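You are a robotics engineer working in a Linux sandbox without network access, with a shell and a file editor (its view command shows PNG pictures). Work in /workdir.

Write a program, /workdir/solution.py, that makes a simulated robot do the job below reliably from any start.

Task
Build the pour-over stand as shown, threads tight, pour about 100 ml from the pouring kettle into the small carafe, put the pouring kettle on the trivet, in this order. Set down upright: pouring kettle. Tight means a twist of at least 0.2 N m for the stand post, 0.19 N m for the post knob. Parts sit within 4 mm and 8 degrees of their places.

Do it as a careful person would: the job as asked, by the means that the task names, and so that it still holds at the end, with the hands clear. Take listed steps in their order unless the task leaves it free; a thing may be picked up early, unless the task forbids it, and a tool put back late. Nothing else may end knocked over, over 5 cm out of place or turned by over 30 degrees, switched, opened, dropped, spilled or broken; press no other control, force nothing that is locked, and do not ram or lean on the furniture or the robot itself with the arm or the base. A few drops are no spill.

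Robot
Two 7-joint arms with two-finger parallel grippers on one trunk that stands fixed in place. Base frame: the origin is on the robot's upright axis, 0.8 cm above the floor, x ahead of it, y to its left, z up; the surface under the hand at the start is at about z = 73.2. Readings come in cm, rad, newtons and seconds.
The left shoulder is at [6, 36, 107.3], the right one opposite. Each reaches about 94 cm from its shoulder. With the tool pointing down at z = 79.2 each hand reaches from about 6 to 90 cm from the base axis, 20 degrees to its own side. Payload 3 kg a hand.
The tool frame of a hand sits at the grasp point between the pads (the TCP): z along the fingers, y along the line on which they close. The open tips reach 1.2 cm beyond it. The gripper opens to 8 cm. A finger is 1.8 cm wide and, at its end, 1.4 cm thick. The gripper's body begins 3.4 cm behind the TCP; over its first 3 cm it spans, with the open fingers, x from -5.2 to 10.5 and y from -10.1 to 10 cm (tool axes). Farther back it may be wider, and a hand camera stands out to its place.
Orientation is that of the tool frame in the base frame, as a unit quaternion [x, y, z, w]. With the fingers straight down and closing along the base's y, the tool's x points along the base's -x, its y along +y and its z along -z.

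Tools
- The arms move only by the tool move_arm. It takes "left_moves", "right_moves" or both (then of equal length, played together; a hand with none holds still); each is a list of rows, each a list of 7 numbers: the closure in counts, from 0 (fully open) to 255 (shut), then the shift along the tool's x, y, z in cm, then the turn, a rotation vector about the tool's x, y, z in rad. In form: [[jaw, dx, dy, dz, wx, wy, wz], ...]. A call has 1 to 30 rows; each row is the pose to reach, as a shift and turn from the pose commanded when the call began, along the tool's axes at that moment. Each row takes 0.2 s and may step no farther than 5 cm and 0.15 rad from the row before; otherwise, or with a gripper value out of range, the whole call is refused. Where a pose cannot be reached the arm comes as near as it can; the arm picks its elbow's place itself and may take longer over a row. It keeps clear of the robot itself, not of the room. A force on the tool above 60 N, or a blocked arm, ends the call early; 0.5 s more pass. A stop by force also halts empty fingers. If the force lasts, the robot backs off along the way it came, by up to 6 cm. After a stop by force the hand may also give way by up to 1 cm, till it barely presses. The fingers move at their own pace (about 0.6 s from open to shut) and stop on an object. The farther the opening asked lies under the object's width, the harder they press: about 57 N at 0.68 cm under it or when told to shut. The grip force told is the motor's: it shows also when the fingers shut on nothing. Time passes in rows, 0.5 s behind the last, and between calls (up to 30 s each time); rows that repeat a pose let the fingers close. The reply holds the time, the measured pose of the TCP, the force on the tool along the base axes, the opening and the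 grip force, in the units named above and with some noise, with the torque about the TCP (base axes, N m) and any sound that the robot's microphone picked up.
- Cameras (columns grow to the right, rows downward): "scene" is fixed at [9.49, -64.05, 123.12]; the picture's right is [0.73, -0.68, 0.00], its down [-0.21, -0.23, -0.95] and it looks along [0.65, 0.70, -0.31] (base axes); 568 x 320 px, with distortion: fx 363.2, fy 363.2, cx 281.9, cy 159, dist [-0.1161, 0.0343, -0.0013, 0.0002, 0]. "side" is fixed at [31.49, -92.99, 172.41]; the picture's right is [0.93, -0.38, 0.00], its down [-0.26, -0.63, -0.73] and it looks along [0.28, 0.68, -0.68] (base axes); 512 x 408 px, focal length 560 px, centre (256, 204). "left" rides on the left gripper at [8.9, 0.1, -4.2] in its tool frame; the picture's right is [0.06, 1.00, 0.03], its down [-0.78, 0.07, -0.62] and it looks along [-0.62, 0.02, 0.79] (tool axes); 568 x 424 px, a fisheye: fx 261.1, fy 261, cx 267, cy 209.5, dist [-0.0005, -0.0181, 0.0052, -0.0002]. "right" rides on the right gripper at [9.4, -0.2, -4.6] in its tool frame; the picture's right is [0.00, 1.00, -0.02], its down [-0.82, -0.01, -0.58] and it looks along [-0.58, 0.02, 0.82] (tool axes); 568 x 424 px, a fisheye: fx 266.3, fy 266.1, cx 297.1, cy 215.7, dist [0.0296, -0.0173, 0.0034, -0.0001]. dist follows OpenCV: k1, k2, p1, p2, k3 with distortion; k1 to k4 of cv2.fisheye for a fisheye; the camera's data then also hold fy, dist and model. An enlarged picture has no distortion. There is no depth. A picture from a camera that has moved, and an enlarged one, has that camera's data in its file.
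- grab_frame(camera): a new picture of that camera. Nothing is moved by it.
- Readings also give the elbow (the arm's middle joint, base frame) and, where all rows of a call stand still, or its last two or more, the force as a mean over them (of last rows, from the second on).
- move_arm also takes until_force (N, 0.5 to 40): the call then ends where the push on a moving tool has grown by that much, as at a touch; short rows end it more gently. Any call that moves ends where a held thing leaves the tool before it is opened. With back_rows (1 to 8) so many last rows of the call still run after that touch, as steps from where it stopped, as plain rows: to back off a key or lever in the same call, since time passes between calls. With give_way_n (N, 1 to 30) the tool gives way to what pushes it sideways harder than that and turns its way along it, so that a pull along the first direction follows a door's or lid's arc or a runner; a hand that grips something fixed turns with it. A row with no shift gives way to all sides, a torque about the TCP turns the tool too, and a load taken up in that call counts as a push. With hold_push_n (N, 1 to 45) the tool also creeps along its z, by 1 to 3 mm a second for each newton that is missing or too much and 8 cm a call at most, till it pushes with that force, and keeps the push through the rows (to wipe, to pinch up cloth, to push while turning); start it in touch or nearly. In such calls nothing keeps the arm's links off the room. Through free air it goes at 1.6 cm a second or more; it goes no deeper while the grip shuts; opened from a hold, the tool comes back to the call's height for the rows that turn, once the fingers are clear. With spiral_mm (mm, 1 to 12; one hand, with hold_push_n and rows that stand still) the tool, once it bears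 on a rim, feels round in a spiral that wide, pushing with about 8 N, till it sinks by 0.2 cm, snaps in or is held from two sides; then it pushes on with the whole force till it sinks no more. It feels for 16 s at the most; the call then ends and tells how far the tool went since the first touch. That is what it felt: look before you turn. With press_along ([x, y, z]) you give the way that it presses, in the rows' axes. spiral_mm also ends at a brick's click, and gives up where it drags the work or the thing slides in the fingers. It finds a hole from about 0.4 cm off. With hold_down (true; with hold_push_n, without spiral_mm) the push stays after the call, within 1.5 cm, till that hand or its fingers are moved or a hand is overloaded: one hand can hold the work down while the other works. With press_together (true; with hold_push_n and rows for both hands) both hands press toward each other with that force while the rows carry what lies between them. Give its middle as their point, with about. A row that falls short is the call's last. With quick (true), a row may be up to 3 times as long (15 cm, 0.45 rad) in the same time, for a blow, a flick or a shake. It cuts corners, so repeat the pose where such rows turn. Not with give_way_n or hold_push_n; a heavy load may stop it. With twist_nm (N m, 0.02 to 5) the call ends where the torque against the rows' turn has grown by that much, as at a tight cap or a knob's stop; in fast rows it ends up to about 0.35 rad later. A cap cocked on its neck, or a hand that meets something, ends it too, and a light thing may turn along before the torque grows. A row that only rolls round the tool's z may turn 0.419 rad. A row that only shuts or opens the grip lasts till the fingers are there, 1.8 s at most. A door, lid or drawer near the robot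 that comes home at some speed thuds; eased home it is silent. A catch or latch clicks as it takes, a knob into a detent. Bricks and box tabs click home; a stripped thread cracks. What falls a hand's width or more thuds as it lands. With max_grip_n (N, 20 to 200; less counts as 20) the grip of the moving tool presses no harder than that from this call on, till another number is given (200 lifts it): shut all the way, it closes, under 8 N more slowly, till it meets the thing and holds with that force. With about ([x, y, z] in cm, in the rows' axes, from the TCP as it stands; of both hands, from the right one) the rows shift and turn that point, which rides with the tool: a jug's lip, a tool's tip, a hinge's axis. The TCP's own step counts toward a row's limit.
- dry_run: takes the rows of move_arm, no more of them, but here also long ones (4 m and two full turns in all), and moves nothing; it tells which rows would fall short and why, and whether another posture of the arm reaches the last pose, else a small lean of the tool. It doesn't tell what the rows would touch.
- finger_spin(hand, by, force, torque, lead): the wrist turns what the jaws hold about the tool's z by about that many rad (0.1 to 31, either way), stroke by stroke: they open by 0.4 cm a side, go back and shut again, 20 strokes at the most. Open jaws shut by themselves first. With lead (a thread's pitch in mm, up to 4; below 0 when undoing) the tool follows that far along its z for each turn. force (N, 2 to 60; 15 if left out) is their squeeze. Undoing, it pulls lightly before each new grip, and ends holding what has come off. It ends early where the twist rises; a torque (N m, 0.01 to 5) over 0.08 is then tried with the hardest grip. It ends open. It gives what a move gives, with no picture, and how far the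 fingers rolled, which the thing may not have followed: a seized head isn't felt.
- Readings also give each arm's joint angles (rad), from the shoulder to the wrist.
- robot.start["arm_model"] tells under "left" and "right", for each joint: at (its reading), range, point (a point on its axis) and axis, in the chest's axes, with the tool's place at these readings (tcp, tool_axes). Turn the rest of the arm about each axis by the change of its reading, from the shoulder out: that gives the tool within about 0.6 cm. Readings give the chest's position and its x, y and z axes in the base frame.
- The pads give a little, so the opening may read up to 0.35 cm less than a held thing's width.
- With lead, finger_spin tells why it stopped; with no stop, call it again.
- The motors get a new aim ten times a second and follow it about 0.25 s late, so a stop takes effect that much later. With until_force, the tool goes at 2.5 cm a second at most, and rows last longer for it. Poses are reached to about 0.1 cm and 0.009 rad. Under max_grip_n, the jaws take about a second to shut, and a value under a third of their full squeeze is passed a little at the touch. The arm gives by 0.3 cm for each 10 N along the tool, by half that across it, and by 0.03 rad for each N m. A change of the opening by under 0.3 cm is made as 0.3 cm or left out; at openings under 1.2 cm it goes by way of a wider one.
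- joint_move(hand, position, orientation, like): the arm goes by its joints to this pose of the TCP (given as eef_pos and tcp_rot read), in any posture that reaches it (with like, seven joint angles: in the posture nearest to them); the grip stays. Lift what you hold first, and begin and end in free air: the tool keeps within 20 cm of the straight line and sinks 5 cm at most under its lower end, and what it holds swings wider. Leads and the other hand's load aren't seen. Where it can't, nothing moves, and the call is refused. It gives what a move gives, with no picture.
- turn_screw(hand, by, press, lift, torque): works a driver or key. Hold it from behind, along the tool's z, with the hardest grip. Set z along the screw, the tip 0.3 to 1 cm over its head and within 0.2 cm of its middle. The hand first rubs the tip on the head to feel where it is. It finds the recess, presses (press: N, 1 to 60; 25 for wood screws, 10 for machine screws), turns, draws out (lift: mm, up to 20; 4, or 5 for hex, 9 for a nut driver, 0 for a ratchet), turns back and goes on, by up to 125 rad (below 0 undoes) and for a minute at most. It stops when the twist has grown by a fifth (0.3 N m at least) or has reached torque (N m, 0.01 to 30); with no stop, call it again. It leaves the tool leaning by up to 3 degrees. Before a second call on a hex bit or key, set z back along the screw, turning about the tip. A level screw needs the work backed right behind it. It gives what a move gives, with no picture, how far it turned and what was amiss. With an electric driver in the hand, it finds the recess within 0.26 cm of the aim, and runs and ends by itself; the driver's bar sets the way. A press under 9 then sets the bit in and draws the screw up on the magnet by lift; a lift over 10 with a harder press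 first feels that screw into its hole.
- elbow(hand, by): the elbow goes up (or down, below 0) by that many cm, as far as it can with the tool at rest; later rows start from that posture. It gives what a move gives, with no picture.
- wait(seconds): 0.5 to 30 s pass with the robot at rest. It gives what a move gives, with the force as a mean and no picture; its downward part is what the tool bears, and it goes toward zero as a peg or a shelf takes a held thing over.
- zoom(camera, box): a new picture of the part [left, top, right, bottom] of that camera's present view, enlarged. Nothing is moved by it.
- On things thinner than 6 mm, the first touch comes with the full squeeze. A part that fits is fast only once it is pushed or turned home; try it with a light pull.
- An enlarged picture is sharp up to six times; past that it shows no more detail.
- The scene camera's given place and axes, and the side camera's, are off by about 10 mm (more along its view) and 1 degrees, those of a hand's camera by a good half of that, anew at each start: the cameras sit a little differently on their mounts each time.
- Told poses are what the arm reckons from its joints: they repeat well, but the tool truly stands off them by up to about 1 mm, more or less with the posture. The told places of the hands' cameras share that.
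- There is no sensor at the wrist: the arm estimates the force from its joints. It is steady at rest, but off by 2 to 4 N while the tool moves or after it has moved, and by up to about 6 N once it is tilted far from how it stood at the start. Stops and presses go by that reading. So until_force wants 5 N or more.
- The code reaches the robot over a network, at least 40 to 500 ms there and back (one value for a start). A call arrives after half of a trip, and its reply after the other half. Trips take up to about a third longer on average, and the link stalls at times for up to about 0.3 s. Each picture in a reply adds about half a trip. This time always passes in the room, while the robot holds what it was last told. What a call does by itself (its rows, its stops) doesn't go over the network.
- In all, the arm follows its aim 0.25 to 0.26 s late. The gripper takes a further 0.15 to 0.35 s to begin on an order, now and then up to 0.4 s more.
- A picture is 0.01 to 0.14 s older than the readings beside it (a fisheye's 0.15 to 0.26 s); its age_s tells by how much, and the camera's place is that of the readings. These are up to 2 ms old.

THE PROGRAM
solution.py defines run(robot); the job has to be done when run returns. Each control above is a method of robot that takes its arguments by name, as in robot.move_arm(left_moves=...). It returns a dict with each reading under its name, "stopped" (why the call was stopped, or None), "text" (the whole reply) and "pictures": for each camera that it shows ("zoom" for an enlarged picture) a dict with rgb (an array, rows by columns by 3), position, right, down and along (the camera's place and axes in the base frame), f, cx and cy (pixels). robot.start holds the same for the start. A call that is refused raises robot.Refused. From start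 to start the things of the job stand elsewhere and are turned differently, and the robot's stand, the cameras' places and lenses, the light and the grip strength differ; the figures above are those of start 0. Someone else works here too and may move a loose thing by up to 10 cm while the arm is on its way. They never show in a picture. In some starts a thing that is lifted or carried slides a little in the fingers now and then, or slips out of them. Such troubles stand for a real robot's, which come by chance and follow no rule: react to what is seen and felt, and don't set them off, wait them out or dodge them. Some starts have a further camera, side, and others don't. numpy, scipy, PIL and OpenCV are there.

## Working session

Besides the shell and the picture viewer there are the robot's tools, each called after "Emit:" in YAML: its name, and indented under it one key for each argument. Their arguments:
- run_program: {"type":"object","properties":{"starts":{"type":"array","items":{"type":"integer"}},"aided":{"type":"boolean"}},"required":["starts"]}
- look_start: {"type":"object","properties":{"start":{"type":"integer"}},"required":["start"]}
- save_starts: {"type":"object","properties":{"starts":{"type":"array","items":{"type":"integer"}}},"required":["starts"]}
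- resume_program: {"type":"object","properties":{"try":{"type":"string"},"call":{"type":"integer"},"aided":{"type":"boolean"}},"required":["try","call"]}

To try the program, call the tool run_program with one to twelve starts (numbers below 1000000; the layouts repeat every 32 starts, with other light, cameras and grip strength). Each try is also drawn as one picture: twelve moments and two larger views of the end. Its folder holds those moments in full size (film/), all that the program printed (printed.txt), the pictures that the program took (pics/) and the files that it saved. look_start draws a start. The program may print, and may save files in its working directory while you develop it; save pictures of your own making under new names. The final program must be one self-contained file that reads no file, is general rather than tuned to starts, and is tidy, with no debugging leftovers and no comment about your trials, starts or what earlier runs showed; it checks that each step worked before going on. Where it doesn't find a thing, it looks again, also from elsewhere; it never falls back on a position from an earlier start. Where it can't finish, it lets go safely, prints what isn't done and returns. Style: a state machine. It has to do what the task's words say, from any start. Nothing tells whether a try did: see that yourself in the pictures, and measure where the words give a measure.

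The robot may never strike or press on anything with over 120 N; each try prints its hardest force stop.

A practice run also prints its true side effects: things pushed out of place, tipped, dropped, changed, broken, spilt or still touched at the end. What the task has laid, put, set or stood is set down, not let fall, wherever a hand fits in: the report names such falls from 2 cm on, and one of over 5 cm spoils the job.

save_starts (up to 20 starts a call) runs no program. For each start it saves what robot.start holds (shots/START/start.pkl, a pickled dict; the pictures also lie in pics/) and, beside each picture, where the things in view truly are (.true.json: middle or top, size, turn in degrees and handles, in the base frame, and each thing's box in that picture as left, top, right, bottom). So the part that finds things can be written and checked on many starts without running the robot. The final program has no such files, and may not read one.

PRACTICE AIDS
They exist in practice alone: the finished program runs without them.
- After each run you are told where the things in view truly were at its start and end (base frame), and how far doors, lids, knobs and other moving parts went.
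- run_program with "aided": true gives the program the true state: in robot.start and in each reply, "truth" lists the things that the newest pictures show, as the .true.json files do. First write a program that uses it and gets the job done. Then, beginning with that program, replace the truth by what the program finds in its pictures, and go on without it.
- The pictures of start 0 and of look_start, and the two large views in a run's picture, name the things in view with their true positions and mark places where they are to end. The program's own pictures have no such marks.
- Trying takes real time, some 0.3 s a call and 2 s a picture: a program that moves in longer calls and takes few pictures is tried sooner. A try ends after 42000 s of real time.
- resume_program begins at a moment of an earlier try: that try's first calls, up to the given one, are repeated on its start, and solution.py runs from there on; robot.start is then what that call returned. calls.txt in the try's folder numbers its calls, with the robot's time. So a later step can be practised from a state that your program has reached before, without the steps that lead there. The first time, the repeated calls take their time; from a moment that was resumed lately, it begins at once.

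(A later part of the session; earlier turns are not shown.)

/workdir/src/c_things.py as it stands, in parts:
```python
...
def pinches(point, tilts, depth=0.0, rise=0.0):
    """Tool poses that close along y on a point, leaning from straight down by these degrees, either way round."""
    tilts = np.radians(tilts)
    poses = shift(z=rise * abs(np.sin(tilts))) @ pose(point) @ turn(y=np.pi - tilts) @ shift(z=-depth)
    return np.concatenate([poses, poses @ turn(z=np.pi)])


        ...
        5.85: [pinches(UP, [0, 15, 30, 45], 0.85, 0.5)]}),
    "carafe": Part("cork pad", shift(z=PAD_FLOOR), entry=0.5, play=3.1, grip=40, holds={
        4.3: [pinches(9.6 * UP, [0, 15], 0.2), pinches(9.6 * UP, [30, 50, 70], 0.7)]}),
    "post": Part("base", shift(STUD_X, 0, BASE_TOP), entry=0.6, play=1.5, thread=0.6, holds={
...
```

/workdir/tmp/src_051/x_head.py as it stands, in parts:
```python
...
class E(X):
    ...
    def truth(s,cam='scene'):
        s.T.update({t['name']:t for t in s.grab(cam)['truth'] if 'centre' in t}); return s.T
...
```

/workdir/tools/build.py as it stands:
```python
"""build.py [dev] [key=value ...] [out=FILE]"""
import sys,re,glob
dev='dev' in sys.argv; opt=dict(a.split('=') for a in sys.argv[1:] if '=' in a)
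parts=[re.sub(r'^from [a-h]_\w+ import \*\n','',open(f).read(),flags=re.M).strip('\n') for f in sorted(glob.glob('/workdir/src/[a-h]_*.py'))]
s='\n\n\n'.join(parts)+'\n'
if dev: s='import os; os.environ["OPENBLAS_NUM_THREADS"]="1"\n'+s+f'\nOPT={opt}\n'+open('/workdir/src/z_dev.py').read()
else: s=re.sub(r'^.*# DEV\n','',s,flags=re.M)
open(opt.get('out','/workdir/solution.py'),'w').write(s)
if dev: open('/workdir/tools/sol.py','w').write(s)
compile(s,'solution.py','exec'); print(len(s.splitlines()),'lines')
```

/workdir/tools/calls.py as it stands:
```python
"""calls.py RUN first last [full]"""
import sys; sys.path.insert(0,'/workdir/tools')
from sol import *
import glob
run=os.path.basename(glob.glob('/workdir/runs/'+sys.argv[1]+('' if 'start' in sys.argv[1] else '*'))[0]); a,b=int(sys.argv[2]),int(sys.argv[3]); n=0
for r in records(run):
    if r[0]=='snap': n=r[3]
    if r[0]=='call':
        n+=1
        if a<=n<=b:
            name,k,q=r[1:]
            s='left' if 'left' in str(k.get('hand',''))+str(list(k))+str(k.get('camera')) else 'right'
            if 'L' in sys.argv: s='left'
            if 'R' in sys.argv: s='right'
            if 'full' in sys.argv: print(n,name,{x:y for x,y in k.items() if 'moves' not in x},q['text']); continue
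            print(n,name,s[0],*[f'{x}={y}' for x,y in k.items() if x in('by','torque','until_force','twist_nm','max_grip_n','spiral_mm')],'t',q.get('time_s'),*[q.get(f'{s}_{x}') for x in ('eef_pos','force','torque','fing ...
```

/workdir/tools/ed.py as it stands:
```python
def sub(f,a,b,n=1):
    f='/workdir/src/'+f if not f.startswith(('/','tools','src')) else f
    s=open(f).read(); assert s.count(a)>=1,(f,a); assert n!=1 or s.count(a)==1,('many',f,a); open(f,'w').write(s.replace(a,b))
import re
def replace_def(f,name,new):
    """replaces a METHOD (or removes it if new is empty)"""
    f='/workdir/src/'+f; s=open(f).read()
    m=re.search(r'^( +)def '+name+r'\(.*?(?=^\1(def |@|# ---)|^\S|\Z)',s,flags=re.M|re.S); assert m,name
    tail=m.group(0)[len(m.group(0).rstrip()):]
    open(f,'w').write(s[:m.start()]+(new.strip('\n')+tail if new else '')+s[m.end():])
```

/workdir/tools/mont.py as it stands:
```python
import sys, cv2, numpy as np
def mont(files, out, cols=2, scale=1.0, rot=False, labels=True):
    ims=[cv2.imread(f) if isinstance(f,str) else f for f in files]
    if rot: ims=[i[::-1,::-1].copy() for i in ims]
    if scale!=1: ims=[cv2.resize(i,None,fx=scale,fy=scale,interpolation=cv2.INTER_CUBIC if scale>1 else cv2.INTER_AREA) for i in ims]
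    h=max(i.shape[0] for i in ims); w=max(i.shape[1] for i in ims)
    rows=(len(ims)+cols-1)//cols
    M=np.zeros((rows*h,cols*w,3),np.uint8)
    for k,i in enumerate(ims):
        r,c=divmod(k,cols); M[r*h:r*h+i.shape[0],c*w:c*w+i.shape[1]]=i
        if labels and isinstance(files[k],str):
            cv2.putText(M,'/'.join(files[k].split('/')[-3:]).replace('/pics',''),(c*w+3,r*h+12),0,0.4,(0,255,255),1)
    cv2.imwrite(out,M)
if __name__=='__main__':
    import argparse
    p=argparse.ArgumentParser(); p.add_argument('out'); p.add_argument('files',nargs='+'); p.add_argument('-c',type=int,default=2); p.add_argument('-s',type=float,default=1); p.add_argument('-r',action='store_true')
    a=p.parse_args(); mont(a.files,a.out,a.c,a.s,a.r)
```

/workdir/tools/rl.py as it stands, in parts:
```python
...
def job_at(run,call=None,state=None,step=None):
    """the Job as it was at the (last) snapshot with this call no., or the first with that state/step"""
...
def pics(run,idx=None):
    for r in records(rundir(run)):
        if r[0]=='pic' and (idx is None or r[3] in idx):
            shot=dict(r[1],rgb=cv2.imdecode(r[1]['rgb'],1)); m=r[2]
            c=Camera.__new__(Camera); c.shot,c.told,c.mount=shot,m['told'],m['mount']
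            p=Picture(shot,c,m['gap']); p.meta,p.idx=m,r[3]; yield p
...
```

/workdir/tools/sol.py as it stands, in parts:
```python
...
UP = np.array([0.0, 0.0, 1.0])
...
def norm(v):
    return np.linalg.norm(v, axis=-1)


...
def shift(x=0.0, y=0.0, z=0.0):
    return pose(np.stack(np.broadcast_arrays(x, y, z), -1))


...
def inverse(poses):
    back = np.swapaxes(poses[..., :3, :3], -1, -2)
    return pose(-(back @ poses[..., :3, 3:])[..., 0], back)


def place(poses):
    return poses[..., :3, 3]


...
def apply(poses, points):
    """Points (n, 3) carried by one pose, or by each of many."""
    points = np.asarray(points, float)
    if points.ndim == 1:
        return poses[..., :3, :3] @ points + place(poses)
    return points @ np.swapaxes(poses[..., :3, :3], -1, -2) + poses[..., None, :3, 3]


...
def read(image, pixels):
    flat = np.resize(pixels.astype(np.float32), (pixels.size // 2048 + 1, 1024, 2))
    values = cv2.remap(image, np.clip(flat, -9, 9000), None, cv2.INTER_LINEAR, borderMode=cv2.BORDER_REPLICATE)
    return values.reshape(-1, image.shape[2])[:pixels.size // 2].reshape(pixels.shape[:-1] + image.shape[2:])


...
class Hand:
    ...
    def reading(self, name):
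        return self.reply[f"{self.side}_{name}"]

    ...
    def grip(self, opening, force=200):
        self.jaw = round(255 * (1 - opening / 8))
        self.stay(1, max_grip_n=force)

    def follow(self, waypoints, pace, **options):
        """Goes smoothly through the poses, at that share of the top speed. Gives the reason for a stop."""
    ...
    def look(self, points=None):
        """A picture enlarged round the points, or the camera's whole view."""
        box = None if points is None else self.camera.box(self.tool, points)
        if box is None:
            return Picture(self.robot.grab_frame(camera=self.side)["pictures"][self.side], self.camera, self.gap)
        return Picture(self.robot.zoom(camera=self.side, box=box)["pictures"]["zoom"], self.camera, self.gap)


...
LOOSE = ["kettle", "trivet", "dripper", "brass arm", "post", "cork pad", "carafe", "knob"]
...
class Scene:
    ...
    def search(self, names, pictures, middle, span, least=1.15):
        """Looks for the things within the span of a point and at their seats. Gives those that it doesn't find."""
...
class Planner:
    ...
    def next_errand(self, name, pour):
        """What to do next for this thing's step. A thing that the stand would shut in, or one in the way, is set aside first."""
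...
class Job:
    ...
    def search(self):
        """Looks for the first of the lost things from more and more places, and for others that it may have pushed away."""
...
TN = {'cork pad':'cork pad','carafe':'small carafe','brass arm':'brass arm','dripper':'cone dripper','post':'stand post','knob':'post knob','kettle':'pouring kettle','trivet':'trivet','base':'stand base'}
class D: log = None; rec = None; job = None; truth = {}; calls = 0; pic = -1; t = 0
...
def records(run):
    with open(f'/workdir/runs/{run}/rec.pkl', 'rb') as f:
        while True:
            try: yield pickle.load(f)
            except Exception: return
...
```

View /workdir/tmp/a.png

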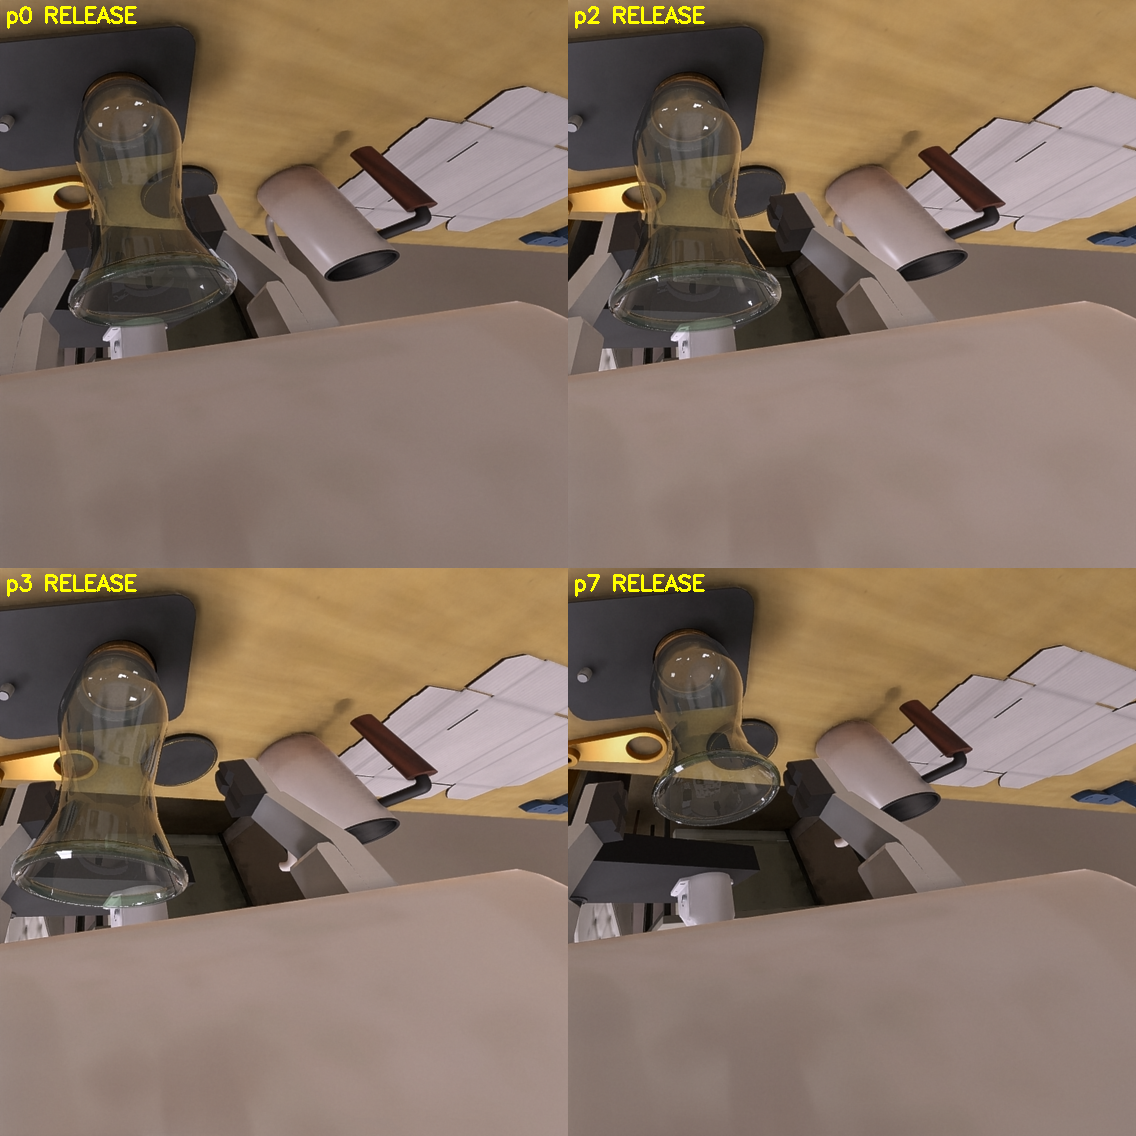

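```bash
cd /workdir && cat > tmp/exp_s.py <<'EOF'
def exp(job):
    h = job.hands[0]
    def tell(tag):
        h.look(apply(h.tool, [(-2,-3,-1),(2,3,3)]))
        t = D.truth.get('small carafe'); print(tag, 'gap', h.gap, 'F', h.reading('force'), t and np.round(apply(inverse(h.tool), t['centre']), 2), np.round(h.tool[2,3],2))
    h.grip(5.6); tell('5.6')
    for k in range(4):
        h.follow([h.tool @ shift(z=0.35)], 0.05); tell('down')
    h.follow([h.tool @ shift(z=-1.4)], 0.05); tell('back')
    h.grip(7.4); tell('7.4')
    h.follow([h.tool @ shift(z=-7)], 0.2); tell('up')
EOF
python tools/build.py dev resume=053_start71 exp=exp_s.py; cat > tools/mem.py <<'EOF'
"""peak memory of the survey search on a recorded run"""
from rl import *
import resource, time
def rss(): return resource.getrusage(resource.RUSAGE_SELF).ru_maxrss//1024
run=sys.argv[1]
print('import',rss())
job=job_at(run,state='PLAN'); print('job',rss())
P=pics(run,[8,10,12,14]); P=[p[0] if isinstance(p,tuple) else p for p in (P.values() if isinstance(P,dict) else P)]; print('pics',rss(),P[0].shot['rgb'].shape)
sc=job.scene
t=time.process_time()
print(sc.search(LOOSE,P,place(sc.poses['base']),44),rss(),time.process_time()-t)
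print(sum(v.nbytes for p in P for v in p.made.values())>>20)
job.planner.next_errand('post',False); print('plan',rss())
EOF
cd tools; python mem.py 053:99
```

```text
2094 lines
import 84
job 110
pics 112 (568, 568, 3)
[] 258 9.042186176
67
plan 258
```

Emit:
resume_program:
  try: "053_start71"
  call: 86
  aided: true

```text
start 71: the program ran to its end; ended at 153 s after 16 calls; force stops 0; side effects: none; picture: runs/055_start71/film.png
truly, at the start (base frame, cm): cork pad middle [52.7, 18.4, 75.3], turned -60.0 degrees; small carafe middle [59.6, 27.1, 80.8], turned 109.0 degrees; brass arm middle [57.6, 5.7, 75.6], turned -65.0 degrees; cone dripper middle [72.7, 29.4, 78.2], turned -89.0 degrees; stand post middle [69.3, 36.7, 75.9], turned -129.0 degrees; post knob middle [67.1, 18.3, 75.6], turned 158.0 degrees; pouring kettle middle [69.1, -24.8, 79.8], turned 7.0 degrees; trivet top [63.6, -10.5, 75.4], turned -167.0 degrees
truly, at the end (base frame, cm): cork pad middle [73.2, 2.6, 76.7], turned -120.0 degrees; small carafe middle [79.2, 29.5, 77.9], turned 98.0 degrees; brass arm middle [57.6, 5.7, 75.6], turned -65.0 degrees; cone dripper middle [72.8, 29.5, 78.2], turned -88.0 degrees; stand post middle [69.3, 36.8, 75.9], turned -129.0 degrees; post knob middle [64.3, 24.0, 75.6], turned 128.0 degrees; pouring kettle middle [69.1, -24.8, 79.8], turned 7.0 degrees; trivet top [63.6, -10.5, 75.4], turned -167.0 degrees; stand base middle [71.5, 5.5, 76.1], turned -61.0 degrees; trivet middle [63.6, -10.5, 75.0], turned -77.0 degrees; pour-over stand leaflet middle [100.4, 9.3, 87.9], turned -80.0 degrees; sample box inner wall middle [77.6, -35.1, 74.8], turned to -0.0 degrees (shut 90.0, open 0.0)
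truly, parts that move: sample box inner wall turns from 90 (shut) to 0 (open) degrees: -0 at the start, -0 to -0 on the way, -0 at the end; sample box wall top turns from 90 (shut) to 0 (open) degrees: -0 at the start, -0 to -0 on the way, -0 at the end
5.6 gap 5.54 F [0.4, 0.1, 0.4] [ 0.13 -0.53  3.88] 87.28
down gap 5.54 F [-0.2, 0.7, 4.7] [ 0.07 -0.48  3.85] 87.25
down gap 5.54 F [-0.2, 0.1, 10.5] [ 0.1  -0.5   3.95] 87.25
down gap 5.54 F [-1.0, -0.6, 14.5] [ 0.1  -0.55  3.93] 87.23
down gap 5.54 F [-1.9, -1.4, 21.5] [ 0.13 -0.55  3.91] 87.21
back gap 5.54 F [0.3, -1.5, 0.9] [ 0.14 -0.57  3.86] 87.26
7.4 gap 7.44 F [0.0, -1.6, -0.4] [ 0.22 -1.11  3.62] 87.22
up gap 7.44 F [0.3, -0.6, -0.2] [ 18.02 -20.79  16.31] 94.23
poured 0 cpu 1
```

```bash
cd /workdir && sed -n '/^PLAN \[.brass arm/,/^PLAN \[.knob/p' runs/053_start72/log.txt | cut -c1-160 | head -60; echo; sed -n '/^PICK \[.cork/,/^CARRY \[.cork/p' runs/053_start98/log.txt | grep "hold\|Trouble\|PICK" | cut -c1-160; grep -h "brass arm" runs/053_start{76,77,78,79,96,98,99,100,101}/log.txt | grep "hold\|check" | cut -c1-140 | awk 'NR%2==0' | head -30
```

```text
PLAN ['brass arm'] right  call 252 t 426.7 cpu 44 cost 0.8
PICK ['brass arm'] right  call 252 t 426.7 cpu 45 cost 1.6
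    measure p78 brass arm by=[0.1  0.22 0.  ] like=1.42 err=[0.05 0.13 0.03]
    measure p79 brass arm by=[ 0.04 -0.    0.  ] like=1.41 err=[0.1  0.12 0.03]
LIFT ['brass arm'] right  call 262 t 443.1 cpu 46 cost 1.6
    hold p80 brass arm by=[-0.01 -0.    0.07] rot=[ 0.1  -0.28  0.66] like=1.43 err=[ 0.08  0.04 -0.13]
CARRY ['brass arm'] right  call 264 t 445.5 cpu 47 cost 1.6
AIM ['brass arm'] right  call 267 t 451.0 cpu 47 cost 0.8
    hold p81 brass arm by=[-0.01 -0.    0.  ] rot=[0.07 0.32 0.11] like=1.47 err=[ 0.01 -0.03 -0.08]
    measure p83 base by=[ 0.    0.02 -0.  ] like=1.36 err=[0.05 0.14 0.03]
    measure p83 post by=[ 0.05 -0.08 -0.  ] like=1.28 err=[-0.06  0.09 -0.02]
    hold p84 brass arm by=[ 0. -0. -0.] rot=[0.01 0.06 0.02] like=1.45 err=[-0.03  0.   -0.03]
    aim p84 miss=[0.01 0.  ]
SEAT ['brass arm'] right  call 272 t 454.4 cpu 48 cost 0.8
    seat p84 high=-0.15
RELEASE ['brass arm'] right  call 274 t 465.4 cpu 48 cost 0.8
CHECK ['brass arm'] right  call 276 t 469.9 cpu 48 cost 0.8
    measure p85 base by=[-0.05  0.11  0.  ] like=1.34 err=[0.04 0.17 0.03]
    check p85 brass arm off=[ 0.04 -0.02 -0.  ] rot=[-0.2   1.22  3.86] like=0.75 err=[ 0.22 -0.03  0.21]
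Trouble in CHECK: the brass arm is not in its place
RECOVER ['brass arm'] right  call 277 t 469.9 cpu 48 cost 0.8
SEARCH ['brass arm'] right  call 278 t 471.1 cpu 48 cost 0.8
    search p87 brass arm merit=[1.48 1.47 1.45]
SEARCH ['brass arm'] right  call 286 t 482.5 cpu 52 cost 0.9
PLAN ['brass arm'] right  call 286 t 482.5 cpu 52 cost 0.9
CHECK ['brass arm'] right  call 286 t 482.5 cpu 52 cost 0.9
    measure p88 base by=[ 0.01 -0.23  0.  ] like=1.47 err=[ 0.05 -0.06  0.03]
    check p88 brass arm off=[ 0.04  0.12 -0.11] rot=[0.58 2.78 1.94] like=1.45 err=[ 0.07 -0.04 -0.04]
PLAN ['knob'] right  call 289 t 487.4 cpu 52 cost 0.8

PICK ['cork pad'] left via call 36 t 45.3 cpu 20 cost 6.3
    hold p19 carafe by=[-0.01  0.   -0.07] rot=[ 0.03  0.09 -0.01] like=1.68 err=[ 0.13 -0.09 -0.2 ]
PICK ['cork pad'] left via call 59 t 103.6 cpu 26 cost 6.4
    hold p26 dripper by=[-0.02 -0.   -0.12] rot=[ 0.17 -1.23  0.01] like=1.1 err=[ 0.29  0.01 -0.24]
PICK ['cork pad'] left  call 82 t 152.7 cpu 30 cost 2.3
    hold p33 cork pad by=[ 0.   -0.   -0.01] rot=[-0.   -5.39 -0.  ] like=1.15 err=[-0.03 -0.04 -0.31]
Trouble in LIFT: the cork pad sags in the fingers
PICK ['cork pad'] left  call 105 t 199.7 cpu 35 cost 2.3
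    hold p39 cork pad by=[ 0.  0. -0.] rot=[-0.   -5.45 -0.01] like=1.14 err=[-0.02 -0.08 -0.27]
Trouble in LIFT: the cork pad sags in the fingers
PICK ['cork pad'] left  call 128 t 244.6 cpu 39 cost 2.4
    hold p45 cork pad by=[-0.01 -0.   -0.1 ] rot=[ 0.   -0.17 -0.  ] like=1.29 err=[ 0.18  0.1  -0.17]
    hold p81 brass arm by=[ 0.   -0.    0.01] rot=[0.06 0.11 0.04] like=1.44 err=[-0.04 -0.08 -0.18]
    hold p85 brass arm by=[-0.   -0.    0.01] rot=[ 0.03  0.01 -0.02] like=1.43 err=[-0.02  0.03 -0.12]
    check p87 brass arm off=[-0.02  0.06 -0.  ] rot=[ 0.55  2.83 -0.51] like=1.48 err=[-0.01 -0.08 -0.07]
    hold p70 brass arm by=[0.01 0.   0.01] rot=[ 0.07 -0.07  0.17] like=1.44 err=[-0.02 -0.04 -0.16]
    check p74 brass arm off=[ 0.01  0.04 -0.  ] rot=[0.02 2.84 0.02] like=1.47 err=[ 0.03  0.07 -0.11]
    hold p75 brass arm by=[-0.    0.    0.01] rot=[ 0.01  0.09 -0.15] like=1.44 err=[-0.02  0.06  0.03]
    check p79 brass arm off=[-0.05  0.07 -0.01] rot=[ 0.84  3.59 -0.78] like=1.43 err=[-0.05 -0.04  0.02]
    hold p74 brass arm by=[ 0.   -0.    0.01] rot=[0.07 0.09 0.08] like=1.44 err=[-0.05 -0.07 -0.26]
    hold p78 brass arm by=[-0. -0.  0.] rot=[ 0.04 -0.01  0.02] like=1.43 err=[-0.02 -0.04 -0.27]
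    hold p91 brass arm by=[-0.01  0.   -0.1 ] rot=[-0.14 -0.13  0.14] like=1.44 err=[ 0.04  0.03 -0.04]
    hold p95 brass arm by=[ 0. -0. -0.] rot=[-0.01  0.23 -0.05] like=1.4 err=[ 0.08 -0.01 -0.02]
    hold p97 brass arm by=[ 0.   -0.    0.01] rot=[-0.02 -0.36  0.12] like=1.4 err=[ 0.05  0.02 -0.04]
    hold p118 brass arm by=[ 0.01 -0.   -0.08] rot=[0.19 0.01 0.42] like=1.46 err=[ 0.   -0.02 -0.15]
    hold p122 brass arm by=[0.   0.   0.02] rot=[ 0.   -0.58  0.11] like=1.45 err=[ 0.07 -0.06 -0.2 ]
    check p124 brass arm off=[-0.01  0.06 -0.  ] rot=[ 0.86  2.35 -0.56] like=1.45 err=[ 0.04 -0.1  -0.19]
    hold p79 brass arm by=[-0.01 -0.    0.  ] rot=[ 0.02  0.05 -0.04] like=1.45 err=[-0.01  0.08 -0.17]
    check p83 brass arm off=[-0.05  0.04 -0.01] rot=[0.76 2.92 0.1 ] like=1.48 err=[ 0.01  0.06 -0.16]
    hold p80 brass arm by=[ 0. -0.  0.] rot=[ 0.06  0.18 -0.01] like=1.44 err=[ 0.07 -0.01 -0.07]
    hold p84 brass arm by=[-0.  0.  0.] rot=[0.01 0.07 0.03] like=1.43 err=[ 0.01 -0.05 -0.1 ]
    check p86 brass arm off=[-0.05  0.07 -0.01] rot=[1.01 3.17 0.48] like=1.45 err=[-0.01  0.   -0.1 ]
    hold p102 brass arm by=[-0.01 -0.    0.01] rot=[ 0.01  0.05 -0.01] like=1.44 err=[-0.05 -0.02 -0.08]
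    check p106 brass arm off=[-0.09  0.03 -0.01] rot=[ 0.94  3.59 -0.95] like=1.25 err=[-0.   -0.   -0.12]
```

```bash
cd /workdir/tools; python calls.py 053_start71 74 81 L; cd ..; grep -H "hold p[0-9]* carafe" runs/0{37,43,46,47,50,51,52,53}*/log.txt | awk -F'by=\\[' '{split($2,a,"]"); n=split(a[1],b," "); if (b[3]>0.2||b[3]<-0.25) print $1,a[1],a[2],a[3]}' | cut -c1-190 | head -20; cat tools/slides.py
```

```text
74 move_arm l until_force=8 t 116.0 [59.56, 26.99, 84.27] [-0.5, 1.3, -0.3] [-0.12, -0.09, 0.19] 7.31 
75 move_arm l max_grip_n=40 t 118.6 [59.56, 26.99, 84.27] [-0.8, 1.2, -0.3] [-0.09, -0.11, 0.19] 4.42 
76 move_arm l t 121.1 [59.56, 26.99, 88.29] [0.1, -0.3, -0.7] [-0.01, 0.03, -0.08] 4.42 
77 zoom l t None None None None None 
78 joint_move l t 124.3 [64.29, 5.56, 99.56] [-0.3, 0.3, -0.4] [0.06, -0.13, 0.07] 4.24 
79 joint_move l t 125.9 [73.0, 2.59, 90.33] [-0.3, 0.6, -1.4] [-0.08, -0.12, 0.19] 4.24 
80 move_arm l t 126.8 [72.97, 2.6, 90.33] [-0.2, 0.8, -1.5] [-0.1, -0.1, 0.19] 4.24 
81 zoom l t None None None None None 
runs/037_start0/log.txt:    hold p27 carafe  -0.08  0.    0.35  rot=[ 0.04 -0.   -0.13  like=2.06 k=5 err=[ 0.09  0.12 -0.33
runs/037_start0/log.txt:    hold p30 carafe   0.1  -0.   -0.39  rot=[ 0.13 -0.56 -0.18  like=1.97 k=3 err=[ 0.26  0.16 -0.02
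runs/037_start0/log.txt:    hold p33 carafe  -0.03 -0.    0.27  rot=[ 0.07 -0.36 -0.07  like=2.0 k=4 err=[ 0.14  0.05 -0.36
runs/037_start0/log.txt:    hold p35 carafe  -0.03  0.    0.29  rot=[-0.08 -0.25  0.13  like=1.99 k=4 err=[ 0.25  0.06 -0.41
runs/037_start0/log.txt:    hold p40 carafe  -0.04 -0.    0.29  rot=[ 0.03 -0.1  -0.03  like=2.04 k=4 err=[ 0.23  0.09 -0.36
runs/037_start0/log.txt:    hold p50 carafe  -0.09 -0.    0.35  rot=[ 0.12 -0.02 -0.02  like=1.9 k=4 err=[ 0.11  0.03 -0.36
runs/037_start13/log.txt:    hold p27 carafe   0.07 -0.    0.76  rot=[ 0.14  0.55 -0.22  like=1.63 k=5 err=[0.17 0.03 0.06
runs/037_start13/log.txt:    hold p28 carafe  -0.09 -0.    0.45  rot=[ 0.12 -0.13 -0.19  like=1.95 k=5 err=[ 0.36  0.03 -0.33
runs/037_start2/log.txt:    hold p33 carafe  -0.11 -0.    0.68  rot=[ 0.12  0.31 -0.01  like=1.89 k=5 err=[-0.14  0.08 -0.45
runs/037_start4/log.txt:    hold p27 carafe  -0.09  0.    0.24  rot=[-0.09 -0.06  0.17  like=1.96 k=4 err=[ 0.15  0.13 -0.42
runs/037_start7/log.txt:    hold p36 carafe   0.05 -0.    0.32  rot=[ 0.09 -0.37 -0.03  like=1.9 k=4 err=[ 0.07  0.08 -0.2 
runs/037_start9/log.txt:    hold p76 carafe  -0.04 -0.    0.31  rot=[ 0.05 -0.49  0.02  like=1.91 k=4 err=[-0.08  0.04 -0.44
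runs/043_start0/log.txt:    hold p32 carafe   0.08 -0.    0.35  rot=[ 0.15 -0.62 -0.14  like=1.98 k=1 err=[ 0.17 -0.05 -0.3 
runs/043_start1/log.txt:    hold p26 carafe  0.18 0.   0.8   rot=[ 0.02 -0.79  0.24  like=1.72 k=2 err=[ 0.05  0.07 -0.04
runs/043_start1/log.txt:    hold p27 carafe   0.05 -0.01  0.33  rot=[-0.18 -0.37  0.36  like=1.79 k=1 err=[ 0.07  0.01 -0.42
runs/043_start3/log.txt:    hold p27 carafe  -0.03  0.    0.24  rot=[ 0.02 -1.18 -0.1   like=1.72 k=1 err=[-0.09 -0.08 -0.45
runs/043_start8/log.txt:    hold p33 carafe  -0.06  0.03  0.34  rot=[ 0.1  -0.46 -0.08  like=1.62 k=1 err=[-0.05  0.07 -0.47
runs/046_start0/log.txt:    hold p29 carafe  0.08 0.   0.3   rot=[ 0.03 -0.48  0.16  like=2.02 k=1 err=[ 0.08  0.05 -0.28
runs/046_start0/log.txt:    hold p39 carafe  -0.   -0.01  0.3   rot=[ 0.03 -0.39  0.01  like=1.83 k=1 err=[-0.14  0.11 -0.36
runs/046_start2/log.txt:    hold p32 carafe  0.01 0.02 0.3   rot=[ 0.01 -0.67  0.01  like=1.82 k=1 err=[-0.08  0.05 -0.44
"""slides.py RUN: true changes of the held thing in the tool's frame, and true moves of resting things"""
from rl import *
for d in sorted(glob.glob(f'/workdir/runs/{sys.argv[1]}_*'),key=lambda d:int(d.split('start')[1])):
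    last=None; rest={}; out=[]
    for r in records(os.path.basename(d)):
        if r[0]!='pic': continue
        m=r[2]; T=m['truth']
        if m['held'] and TN[m['held']] in T:
            c=apply(inverse(m['tool']),np.array(T[TN[m['held']]]['centre']))
            if last and last[0]==m['held'] and norm(c-last[1])>.22: out.append(f"p{r[3]} {m['state']} slide {m['held']} {c-last[1]} (up={m['tool'][2,:3].round(1)})")
            last=m['held'],c; rest.pop(TN[m['held']],None)
        elif not m['held']: last=None
        for n,t in T.items():
            if n!=TN.get(m['held']):
                c=np.array(t['centre'])
                if n in rest and norm(c-rest[n])>1.0: out.append(f"p{r[3]} {m['state']} {m['step']} moved {n} {c-rest[n]}")
                rest[n]=c
    if out: print(d.split('start')[1],*out[:8],sep='\n  ')
```

```bash
cd /workdir/tools; cat > slid2.py <<'EOF'
"""slid2.py RUN... : true slides of held things (tool frame) with gap before/after"""
from rl import *
for a in sys.argv[1:]:
  for d in sorted(glob.glob(f'/workdir/runs/{a}_*'),key=lambda d:int(d.split('start')[1])):
    last=None; out=[]
    for r in records(os.path.basename(d)):
        if r[0]!='pic': continue
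        m=r[2]; T=m['truth']
        if m['held'] and TN[m['held']] in T and m['state'] not in('SEAT','SEARCH'):
            c=apply(inverse(m['tool']),np.array(T[TN[m['held']]]['centre']))
            if last and last[0]==m['held'] and norm(c-last[1])>(.25 if m['held'] not in('kettle','post') else .6) and m['state']!='POUR': out.append(f"{m['held'][:4]} {norm(c-last[1]):.1f} g{last[2]:.2f}>{m['gap']:.2f}")
            last=m['held'],c,m['gap']
        elif not m['held']: last=None
    L=open(d+'/log.txt').read()
    if 'held thing left' in L or 'has left the fingers' in L: out.append('OUT')
    if out: print(a,d.split('start')[1],*out[:8],sep=' | ')
EOF
python slid2.py 046 047 050 051 052 053
```

```text
046 | 2 | cork 0.4 g5.86>5.77 | post 0.9 g2.11>2.11
047 | 11 | drip 0.7 g0.46>0.46
047 | 12 | cork 0.4 g5.85>5.78 | OUT
047 | 14 | OUT
047 | 15 | bras 2.0 g2.52>2.49
050 | 2 | cara 0.3 g4.34>4.22 | cork 0.3 g5.83>5.77 | OUT
050 | 7 | OUT
051 | 35 | knob 0.3 g2.68>2.68 | drip 0.5 g0.44>0.44
051 | 37 | cara 0.5 g4.46>4.21 | bras 0.5 g2.55>2.55 | knob 0.3 g2.53>2.53
051 | 42 | OUT
052 | 68 | knob 0.5 g2.52>2.49
052 | 70 | post 0.6 g2.08>2.11 | OUT
052 | 71 | bras 1.1 g2.55>2.55 | bras 0.6 g2.55>2.55 | knob 0.3 g2.50>2.50
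052 | 72 | bras 1.6 g2.55>2.55 | OUT
052 | 73 | bras 0.4 g2.55>2.55
053 | 71 | cara 0.4 g4.42>4.24
053 | 76 | cara 0.3 g4.35>4.18
053 | 98 | cara 0.4 g4.45>4.21 | bras 0.3 g2.57>2.56
```

```bash
cd /workdir && cat > tmp/e1.py <<'EOF'
from ed import *
sub('c_things.py','''entry=0.5, play=3.1, grip=40, holds={
        4.3: [pinches(9.6 * UP, [0, 15], 0.2), pinches(9.6 * UP, [30, 50, 70], 0.7)]}),''','''entry=0.5, play=2.1, grip=40, holds={
        5.2: [pinches(11.55 * UP, [0, 15]), pinches(11.5 * UP, [30, 50, 70], 0.2)]}),''')
EOF
PYTHONPATH=tools python tmp/e1.py && python tools/build.py dev resume=053_start71 until=post
```

```text
2094 lines
```

Emit:
resume_program:
  try: "053_start71"
  call: 64
  aided: true

```text
start 71: the program ran to its end; ended at 141 s after 29 calls; force stops 0; side effects: none; picture: runs/056_start71/film.png
truly, at the start (base frame, cm): cork pad middle [52.7, 18.4, 75.3], turned -60.0 degrees; small carafe middle [59.6, 27.1, 80.8], turned 109.0 degrees; brass arm middle [57.6, 5.7, 75.6], turned -65.0 degrees; cone dripper middle [72.7, 29.4, 78.2], turned -89.0 degrees; stand post middle [69.3, 36.7, 75.9], turned -129.0 degrees; post knob middle [67.1, 18.3, 75.6], turned 158.0 degrees; pouring kettle middle [69.1, -24.8, 79.8], turned 7.0 degrees; trivet top [63.6, -10.5, 75.4], turned -167.0 degrees
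truly, at the end (base frame, cm): cork pad middle [73.1, 2.6, 76.7], turned -120.0 degrees; small carafe middle [73.2, 2.7, 83.3], turned 93.0 degrees; brass arm middle [57.6, 5.7, 75.6], turned -65.0 degrees; cone dripper middle [72.7, 29.4, 78.2], turned -89.0 degrees; stand post middle [69.3, 36.7, 75.9], turned -129.0 degrees; post knob middle [67.1, 18.3, 75.6], turned 158.0 degrees; pouring kettle middle [69.1, -24.8, 79.8], turned 7.0 degrees; trivet top [63.6, -10.5, 75.4], turned -167.0 degrees; stand base middle [71.5, 5.5, 76.1], turned -61.0 degrees; trivet middle [63.6, -10.5, 75.0], turned -77.0 degrees; pour-over stand leaflet middle [100.4, 9.3, 87.9], turned -80.0 degrees; sample box inner wall middle [77.6, -35.1, 74.8], turned to -0.0 degrees (shut 90.0, open 0.0)
truly, parts that move: sample box inner wall turns from 90 (shut) to 0 (open) degrees: -0 at the start, -0 to -0 on the way, -0 at the end; sample box wall top turns from 90 (shut) to 0 (open) degrees: -0 at the start, -0 to -0 on the way, -0 at the end; sample box front wall turns from 90 (shut) to 0 (open) degrees: -0 at the start, -0 to -0 on the way, -0 at the end; sample box left front ear turns from 90 (shut) to 0 (open) degrees: -0 at the start, -0 to -0 on the way, -0 at the end; sample box right front ear turns from 90 (shut) to 0 (open) degrees: -0 at the start, -0 to -0 on the way, -0 at the end
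poured 0 cpu 4
```

```bash
cd /workdir; cut -c1-150 runs/056_start71/log.txt | tail -22; cd tools; python calls.py 056_start71 74 88 L | grep -v zoom
```

```text
    measure p2 carafe by=[ 0.04 -0.13  0.  ] like=1.57 err=[ 0.   -0.13 -0.16]
    measure p3 carafe by=[-0.04  0.    0.  ] like=1.69 err=[-0.04 -0.13 -0.16]
LIFT ['carafe'] left  call 75 t 117.9 cpu 3 cost 1.6
    hold p4 carafe by=[ 0.02 -0.   -0.06] rot=[0.02 0.03 0.  ] like=1.69 err=[-0.07 -0.13 -0.15]
CARRY ['carafe'] left  call 77 t 120.4 cpu 3 cost 1.6
AIM ['carafe'] left  call 80 t 125.3 cpu 3 cost 0.8
    hold p5 carafe by=[ 0.02  0.   -0.03] rot=[-0.02  0.07  0.  ] like=1.77 err=[-0.06 -0.13 -0.12]
    measure p7 base by=[-0.03 -0.03  0.  ] like=1.37 err=[-0.1  -0.09 -0.09]
    measure p7 cork pad by=[ 0.14  0.1  -0.  ] like=1.41 err=[ 0.01  0.07 -0.09]
    hold p8 carafe by=[ 0.03  0.   -0.01] rot=[-0.03 -0.04  0.01] like=1.78 err=[-0.06 -0.04 -0.05]
    aim p8 miss=[0.02 0.12]
    hold p9 carafe by=[ 0.02 -0.   -0.01] rot=[-0.04 -0.11  0.  ] like=1.82 err=[-0.05 -0.08 -0.04]
    aim p9 miss=[ 0.07 -0.08]
    hold p10 carafe by=[ 0.02 -0.   -0.01] rot=[-0.  -0.1 -0. ] like=1.79 err=[-0.1  -0.05 -0.06]
    aim p10 miss=[-0.04 -0.05]
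SEAT ['carafe'] left  call 89 t 132.4 cpu 4 cost 0.8
    seat p10 high=0.18
RELEASE ['carafe'] left  call 90 t 136.4 cpu 4 cost 0.8
CHECK ['carafe'] left  call 92 t 141.0 cpu 4 cost 0.8
    measure p11 base by=[-0.09 -0.12  0.  ] like=1.49 err=[-0.05 -0.1  -0.09]
    check p11 carafe off=[0.05 0.05 0.  ] rot=[-0.12 -0.12 -0.  ] like=1.7 err=[-0.09 -0.07 -0.25]
poured 0 cpu 4
74 move_arm l until_force=8 t 115.5 [59.6, 26.99, 86.05] [-0.7, -0.1, -0.3] [-0.03, -0.07, 0.21] 7.31 
75 move_arm l max_grip_n=40 t 117.9 [59.6, 26.99, 86.06] [0.4, 0.3, -0.5] [-0.09, 0.0, 0.14] 5.2 
76 move_arm l t 120.4 [59.54, 26.98, 90.0] [0.3, -0.9, -0.5] [0.15, -0.02, 0.09] 5.2 
78 joint_move l t 123.1 [69.02, 3.97, 96.32] [0.4, 0.1, -2.0] [-0.05, 0.07, 0.09] 5.2 
79 joint_move l t 124.4 [73.07, 2.58, 92.12] [0.8, 0.2, -0.7] [-0.06, 0.08, 0.22] 5.2 
80 move_arm l t 125.3 [73.05, 2.58, 92.11] [0.6, 0.4, -1.2] [-0.06, 0.04, 0.23] 5.2 
82 grab_frame l t None None None None None 
84 move_arm l t 129.0 [73.11, 2.71, 90.17] [0.9, 0.0, -1.1] [-0.07, 0.13, 0.16] 5.2 
86 move_arm l t 130.7 [73.07, 2.63, 89.97] [0.0, -0.4, -0.1] [0.11, -0.04, 0.18] 5.2 
88 move_arm l t 132.4 [73.06, 2.64, 89.74] [0.7, -0.4, -0.3] [0.09, 0.05, 0.15] 5.17 
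```

```bash
cd /workdir; for r in 047_start12 050_start2 050_start7 051_start42 052_start70; do echo == $r; grep -m1 -B5 "Trouble.*\(held thing left\|has left the fingers\)" runs/$r/log.txt | cut -c1-170; done; echo; sed -n '/^AIM \[.post.\] [a-z]*  call/,/^SCREW/p' runs/053_start98/log.txt | grep -v "^SEARCH\|^PLAN\|^CARRY" | cut -c1-150 | head -40
```

```text
== 047_start12
PICK ['knob'] left via call 277 t 560.0 cpu 45 cost 7.8
    measure p86 knob by=[ 0.05 -0.05  0.  ] like=1.49 err=[ 0.05 -0.04 -0.15]
CARRY ['knob'] left via call 286 t 579.2 cpu 46 cost 7.8
    hold p87 knob by=[-0.05 -0.02 -0.09] rot=[-0.   -0.07 -0.04] like=1.48 k=0 err=[-0.04 -0.04 -0.08]
    ! joint_move  stopped (left hand): the held thing left the tool; the commanded pose is now the measured one {}
Trouble in CARRY: the left hand did not arrive: stopped (left hand): the held thing left the tool; the commanded pose is now the measured one
== 050_start2
    measure p32 cork pad by=[-0.03 -0.04 -0.  ] like=1.29 err=[ 0.02  0.02 -0.08]
LIFT ['cork pad'] left  call 92 t 148.0 cpu 32 cost 2.3
    hold p33 cork pad by=[-0.01  0.    0.03] rot=[-0.01  0.13  0.03] like=1.36 err=[-0.07 -0.02 -0.11]
CARRY ['cork pad'] left  call 94 t 150.4 cpu 32 cost 2.3
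    ! joint_move  stopped (left hand): the held thing left the tool; the commanded pose is now the measured one {'heard': 'thud', 'posture off': np.float64(0.44)}
Trouble in CARRY: the left hand did not arrive: stopped (left hand): the held thing left the tool; the commanded pose is now the measured one
== 050_start7
    hold p106 knob by=[ 0.01  0.   -0.01] rot=[-0.    0.03 -0.  ] like=1.34 err=[-0.07  0.03 -0.17]
CARRY ['knob'] left via call 350 t 631.3 cpu 77 cost 10.5
AIM ['knob'] left via call 355 t 642.9 cpu 78 cost 1.2
    hold p107 knob by=[0.   0.   0.03] rot=[-0.   -5.74 -0.  ] like=1.29 err=[ 0.03  0.02 -0.19]
    ! move_arm  stopped in row 13 (left hand): the held thing left the tool; the commanded pose is now the measured one {}
Trouble in AIM: the left hand did not arrive: stopped in row 13 (left hand): the held thing left the tool; the commanded pose is now the measured one
== 051_start42
PICK ['post'] left via call 113 t 213.0 cpu 31 cost 10.5
    measure p44 post by=[ 0.03 -0.09 -0.36] like=1.46 err=[ 0.05 -0.16 -0.22]
    measure p45 post by=[0.   0.01 0.1 ] like=1.47 err=[ 0.04 -0.15 -0.26]
LIFT ['post'] left via call 123 t 238.1 cpu 32 cost 10.5
    ! move_arm  stopped in row 9 (left hand): the held thing left the tool; the commanded pose is now the measured one {}
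Trouble in LIFT: the left hand did not arrive: stopped in row 9 (left hand): the held thing left the tool; the commanded pose is now the measured one
== 052_start70
CARRY ['cork pad'] right  call 47 t 62.2 cpu 15 cost 2.2
AIM ['cork pad'] right  call 50 t 66.1 cpu 15 cost 1.0
    hold p20 cork pad by=[-0.   -0.   -0.03] rot=[ 0.01 -0.02  0.  ] like=1.19 err=[-0.04  0.03 -0.06]
    measure p22 base by=[0.   0.13 0.  ] like=1.3 err=[ 0.03  0.13 -0.19]
    ! move_arm  stopped in row 7 (right hand): the held thing left the tool; the commanded pose is now the measured one {}
Trouble in AIM: the right hand did not arrive: stopped in row 7 (right hand): the held thing left the tool; the commanded pose is now the measured one

AIM ['post'] right  call 253 t 518.9 cpu 68 cost 0.9
    hold p82 post by=[-0.   -0.   -0.03] rot=[-0.03 -0.42 -0.01] like=1.47 err=[-0.1   0.11 -0.28]
    measure p84 base by=[ 0.02 -0.02  0.  ] like=1.51 err=[ 0.09  0.08 -0.26]
    hold p85 post by=[ 0.   -0.   -0.01] rot=[-0.02  0.01 -0.01] like=1.49 err=[-0.05  0.12 -0.23]
    aim p85 miss=[-0.08  0.05]
    hold p86 post by=[ 0.   -0.   -0.01] rot=[-0.01 -0.   -0.01] like=1.49 err=[-0.09  0.08 -0.29]
    aim p86 miss=[0.04 0.01]
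SEAT ['post'] right  call 260 t 525.8 cpu 69 cost 0.9
    hold p87 post by=[ 0. -0. -0.] rot=[-0.03 -0.01 -0.01] like=1.49 err=[-0.13  0.1  -0.26]
    seat p87 high=0.64
    spiral p87 high=0.67
Trouble in SEAT: the post did not come to rest in its place
RECOVER ['post'] right  call 264 t 551.8 cpu 69 cost 0.9
    hold p88 post by=[ 0.   -0.    0.01] rot=[ 0.34 -0.48  0.  ] like=1.46 err=[-0.07  0.14 -0.18]
AIM ['post'] right  call 268 t 561.2 cpu 69 cost 0.8
    hold p89 post by=[ 0. -0.  0.] rot=[ 0.07 -0.04 -0.  ] like=1.47 err=[-0.06  0.14 -0.2 ]
    measure p91 base by=[ 0. -0.  0.] like=1.51 err=[ 0.09  0.07 -0.26]
    hold p92 post by=[ 0. -0.  0.] rot=[ 0.01  0.   -0.01] like=1.49 err=[-0.09  0.1  -0.2 ]
    aim p92 miss=[0.02 0.05]
SEAT ['post'] right  call 273 t 565.9 cpu 70 cost 0.8
    seat p92 high=0.06
SCREW ['post'] right  call 274 t 570.6 cpu 70 cost 0.8
```

```bash
cd /workdir/tools; python rl.py 053:98 32,33,45 3 0.7; python rel.py 053 | cut -c1-200
```

```text
71  base 0.0/0°  cara-base 1.55  cara-cork 1.52/13.5  cork-base 0.05
72  armyaw 1  base 0.4/-5°  cara-base 0.20  cara-cork 0.20/6.6  cork-base 0.14  drip-arm 0.09  drip-base 0.24
76  armyaw -1  base 0.6/3°  cara-base 0.09  cara-cork 0.10/6.5  cork-base 0.06  drip-arm 0.06  drip-base 0.14
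77  armyaw 0  base 1.1/-2°  cara-base 0.19  cara-cork 0.20/6.5  cork-base 0.05  drip-arm 0.08  drip-base 0.10
78  armyaw -2  base 0.9/-10°  cara-base 0.24  cara-cork 0.22/6.6  cork-base 0.04  drip-arm 0.10  drip-base 0.25
79  armyaw 0  base 1.4/9°  cara-base 0.05  cara-cork 0.14/6.5  cork-base 0.20  drip-arm 0.06  drip-base 0.08
96  armyaw 0  base 1.1/0°  cara-base 0.23  cara-cork 0.30/6.5  cork-base 0.11  drip-arm 0.09  drip-base 0.18
97  base 0.0/0°
98  armyaw 4  base 0.6/3°  cara-base 0.16  cara-cork 0.14/6.6  cork-base 0.16  drip-arm 0.04  drip-base 0.67
99  armyaw 1  base 0.5/3°  cara-base 0.05  cara-cork 0.14/6.5  cork-base 0.13  drip-arm 0.10  drip-base 0.15
100  armyaw 0  base 1.4/-3°  cara-base 0.15  cara-cork 0.10/6.6  cork-base 0.11  drip-arm 0.00  drip-base 0.11
101  armyaw -1  base 0.6/2°  cara-base 0.05  cara-cork 0.14/6.5  cork-base 0.19  drip-arm 0.08  drip-base 0.10
```

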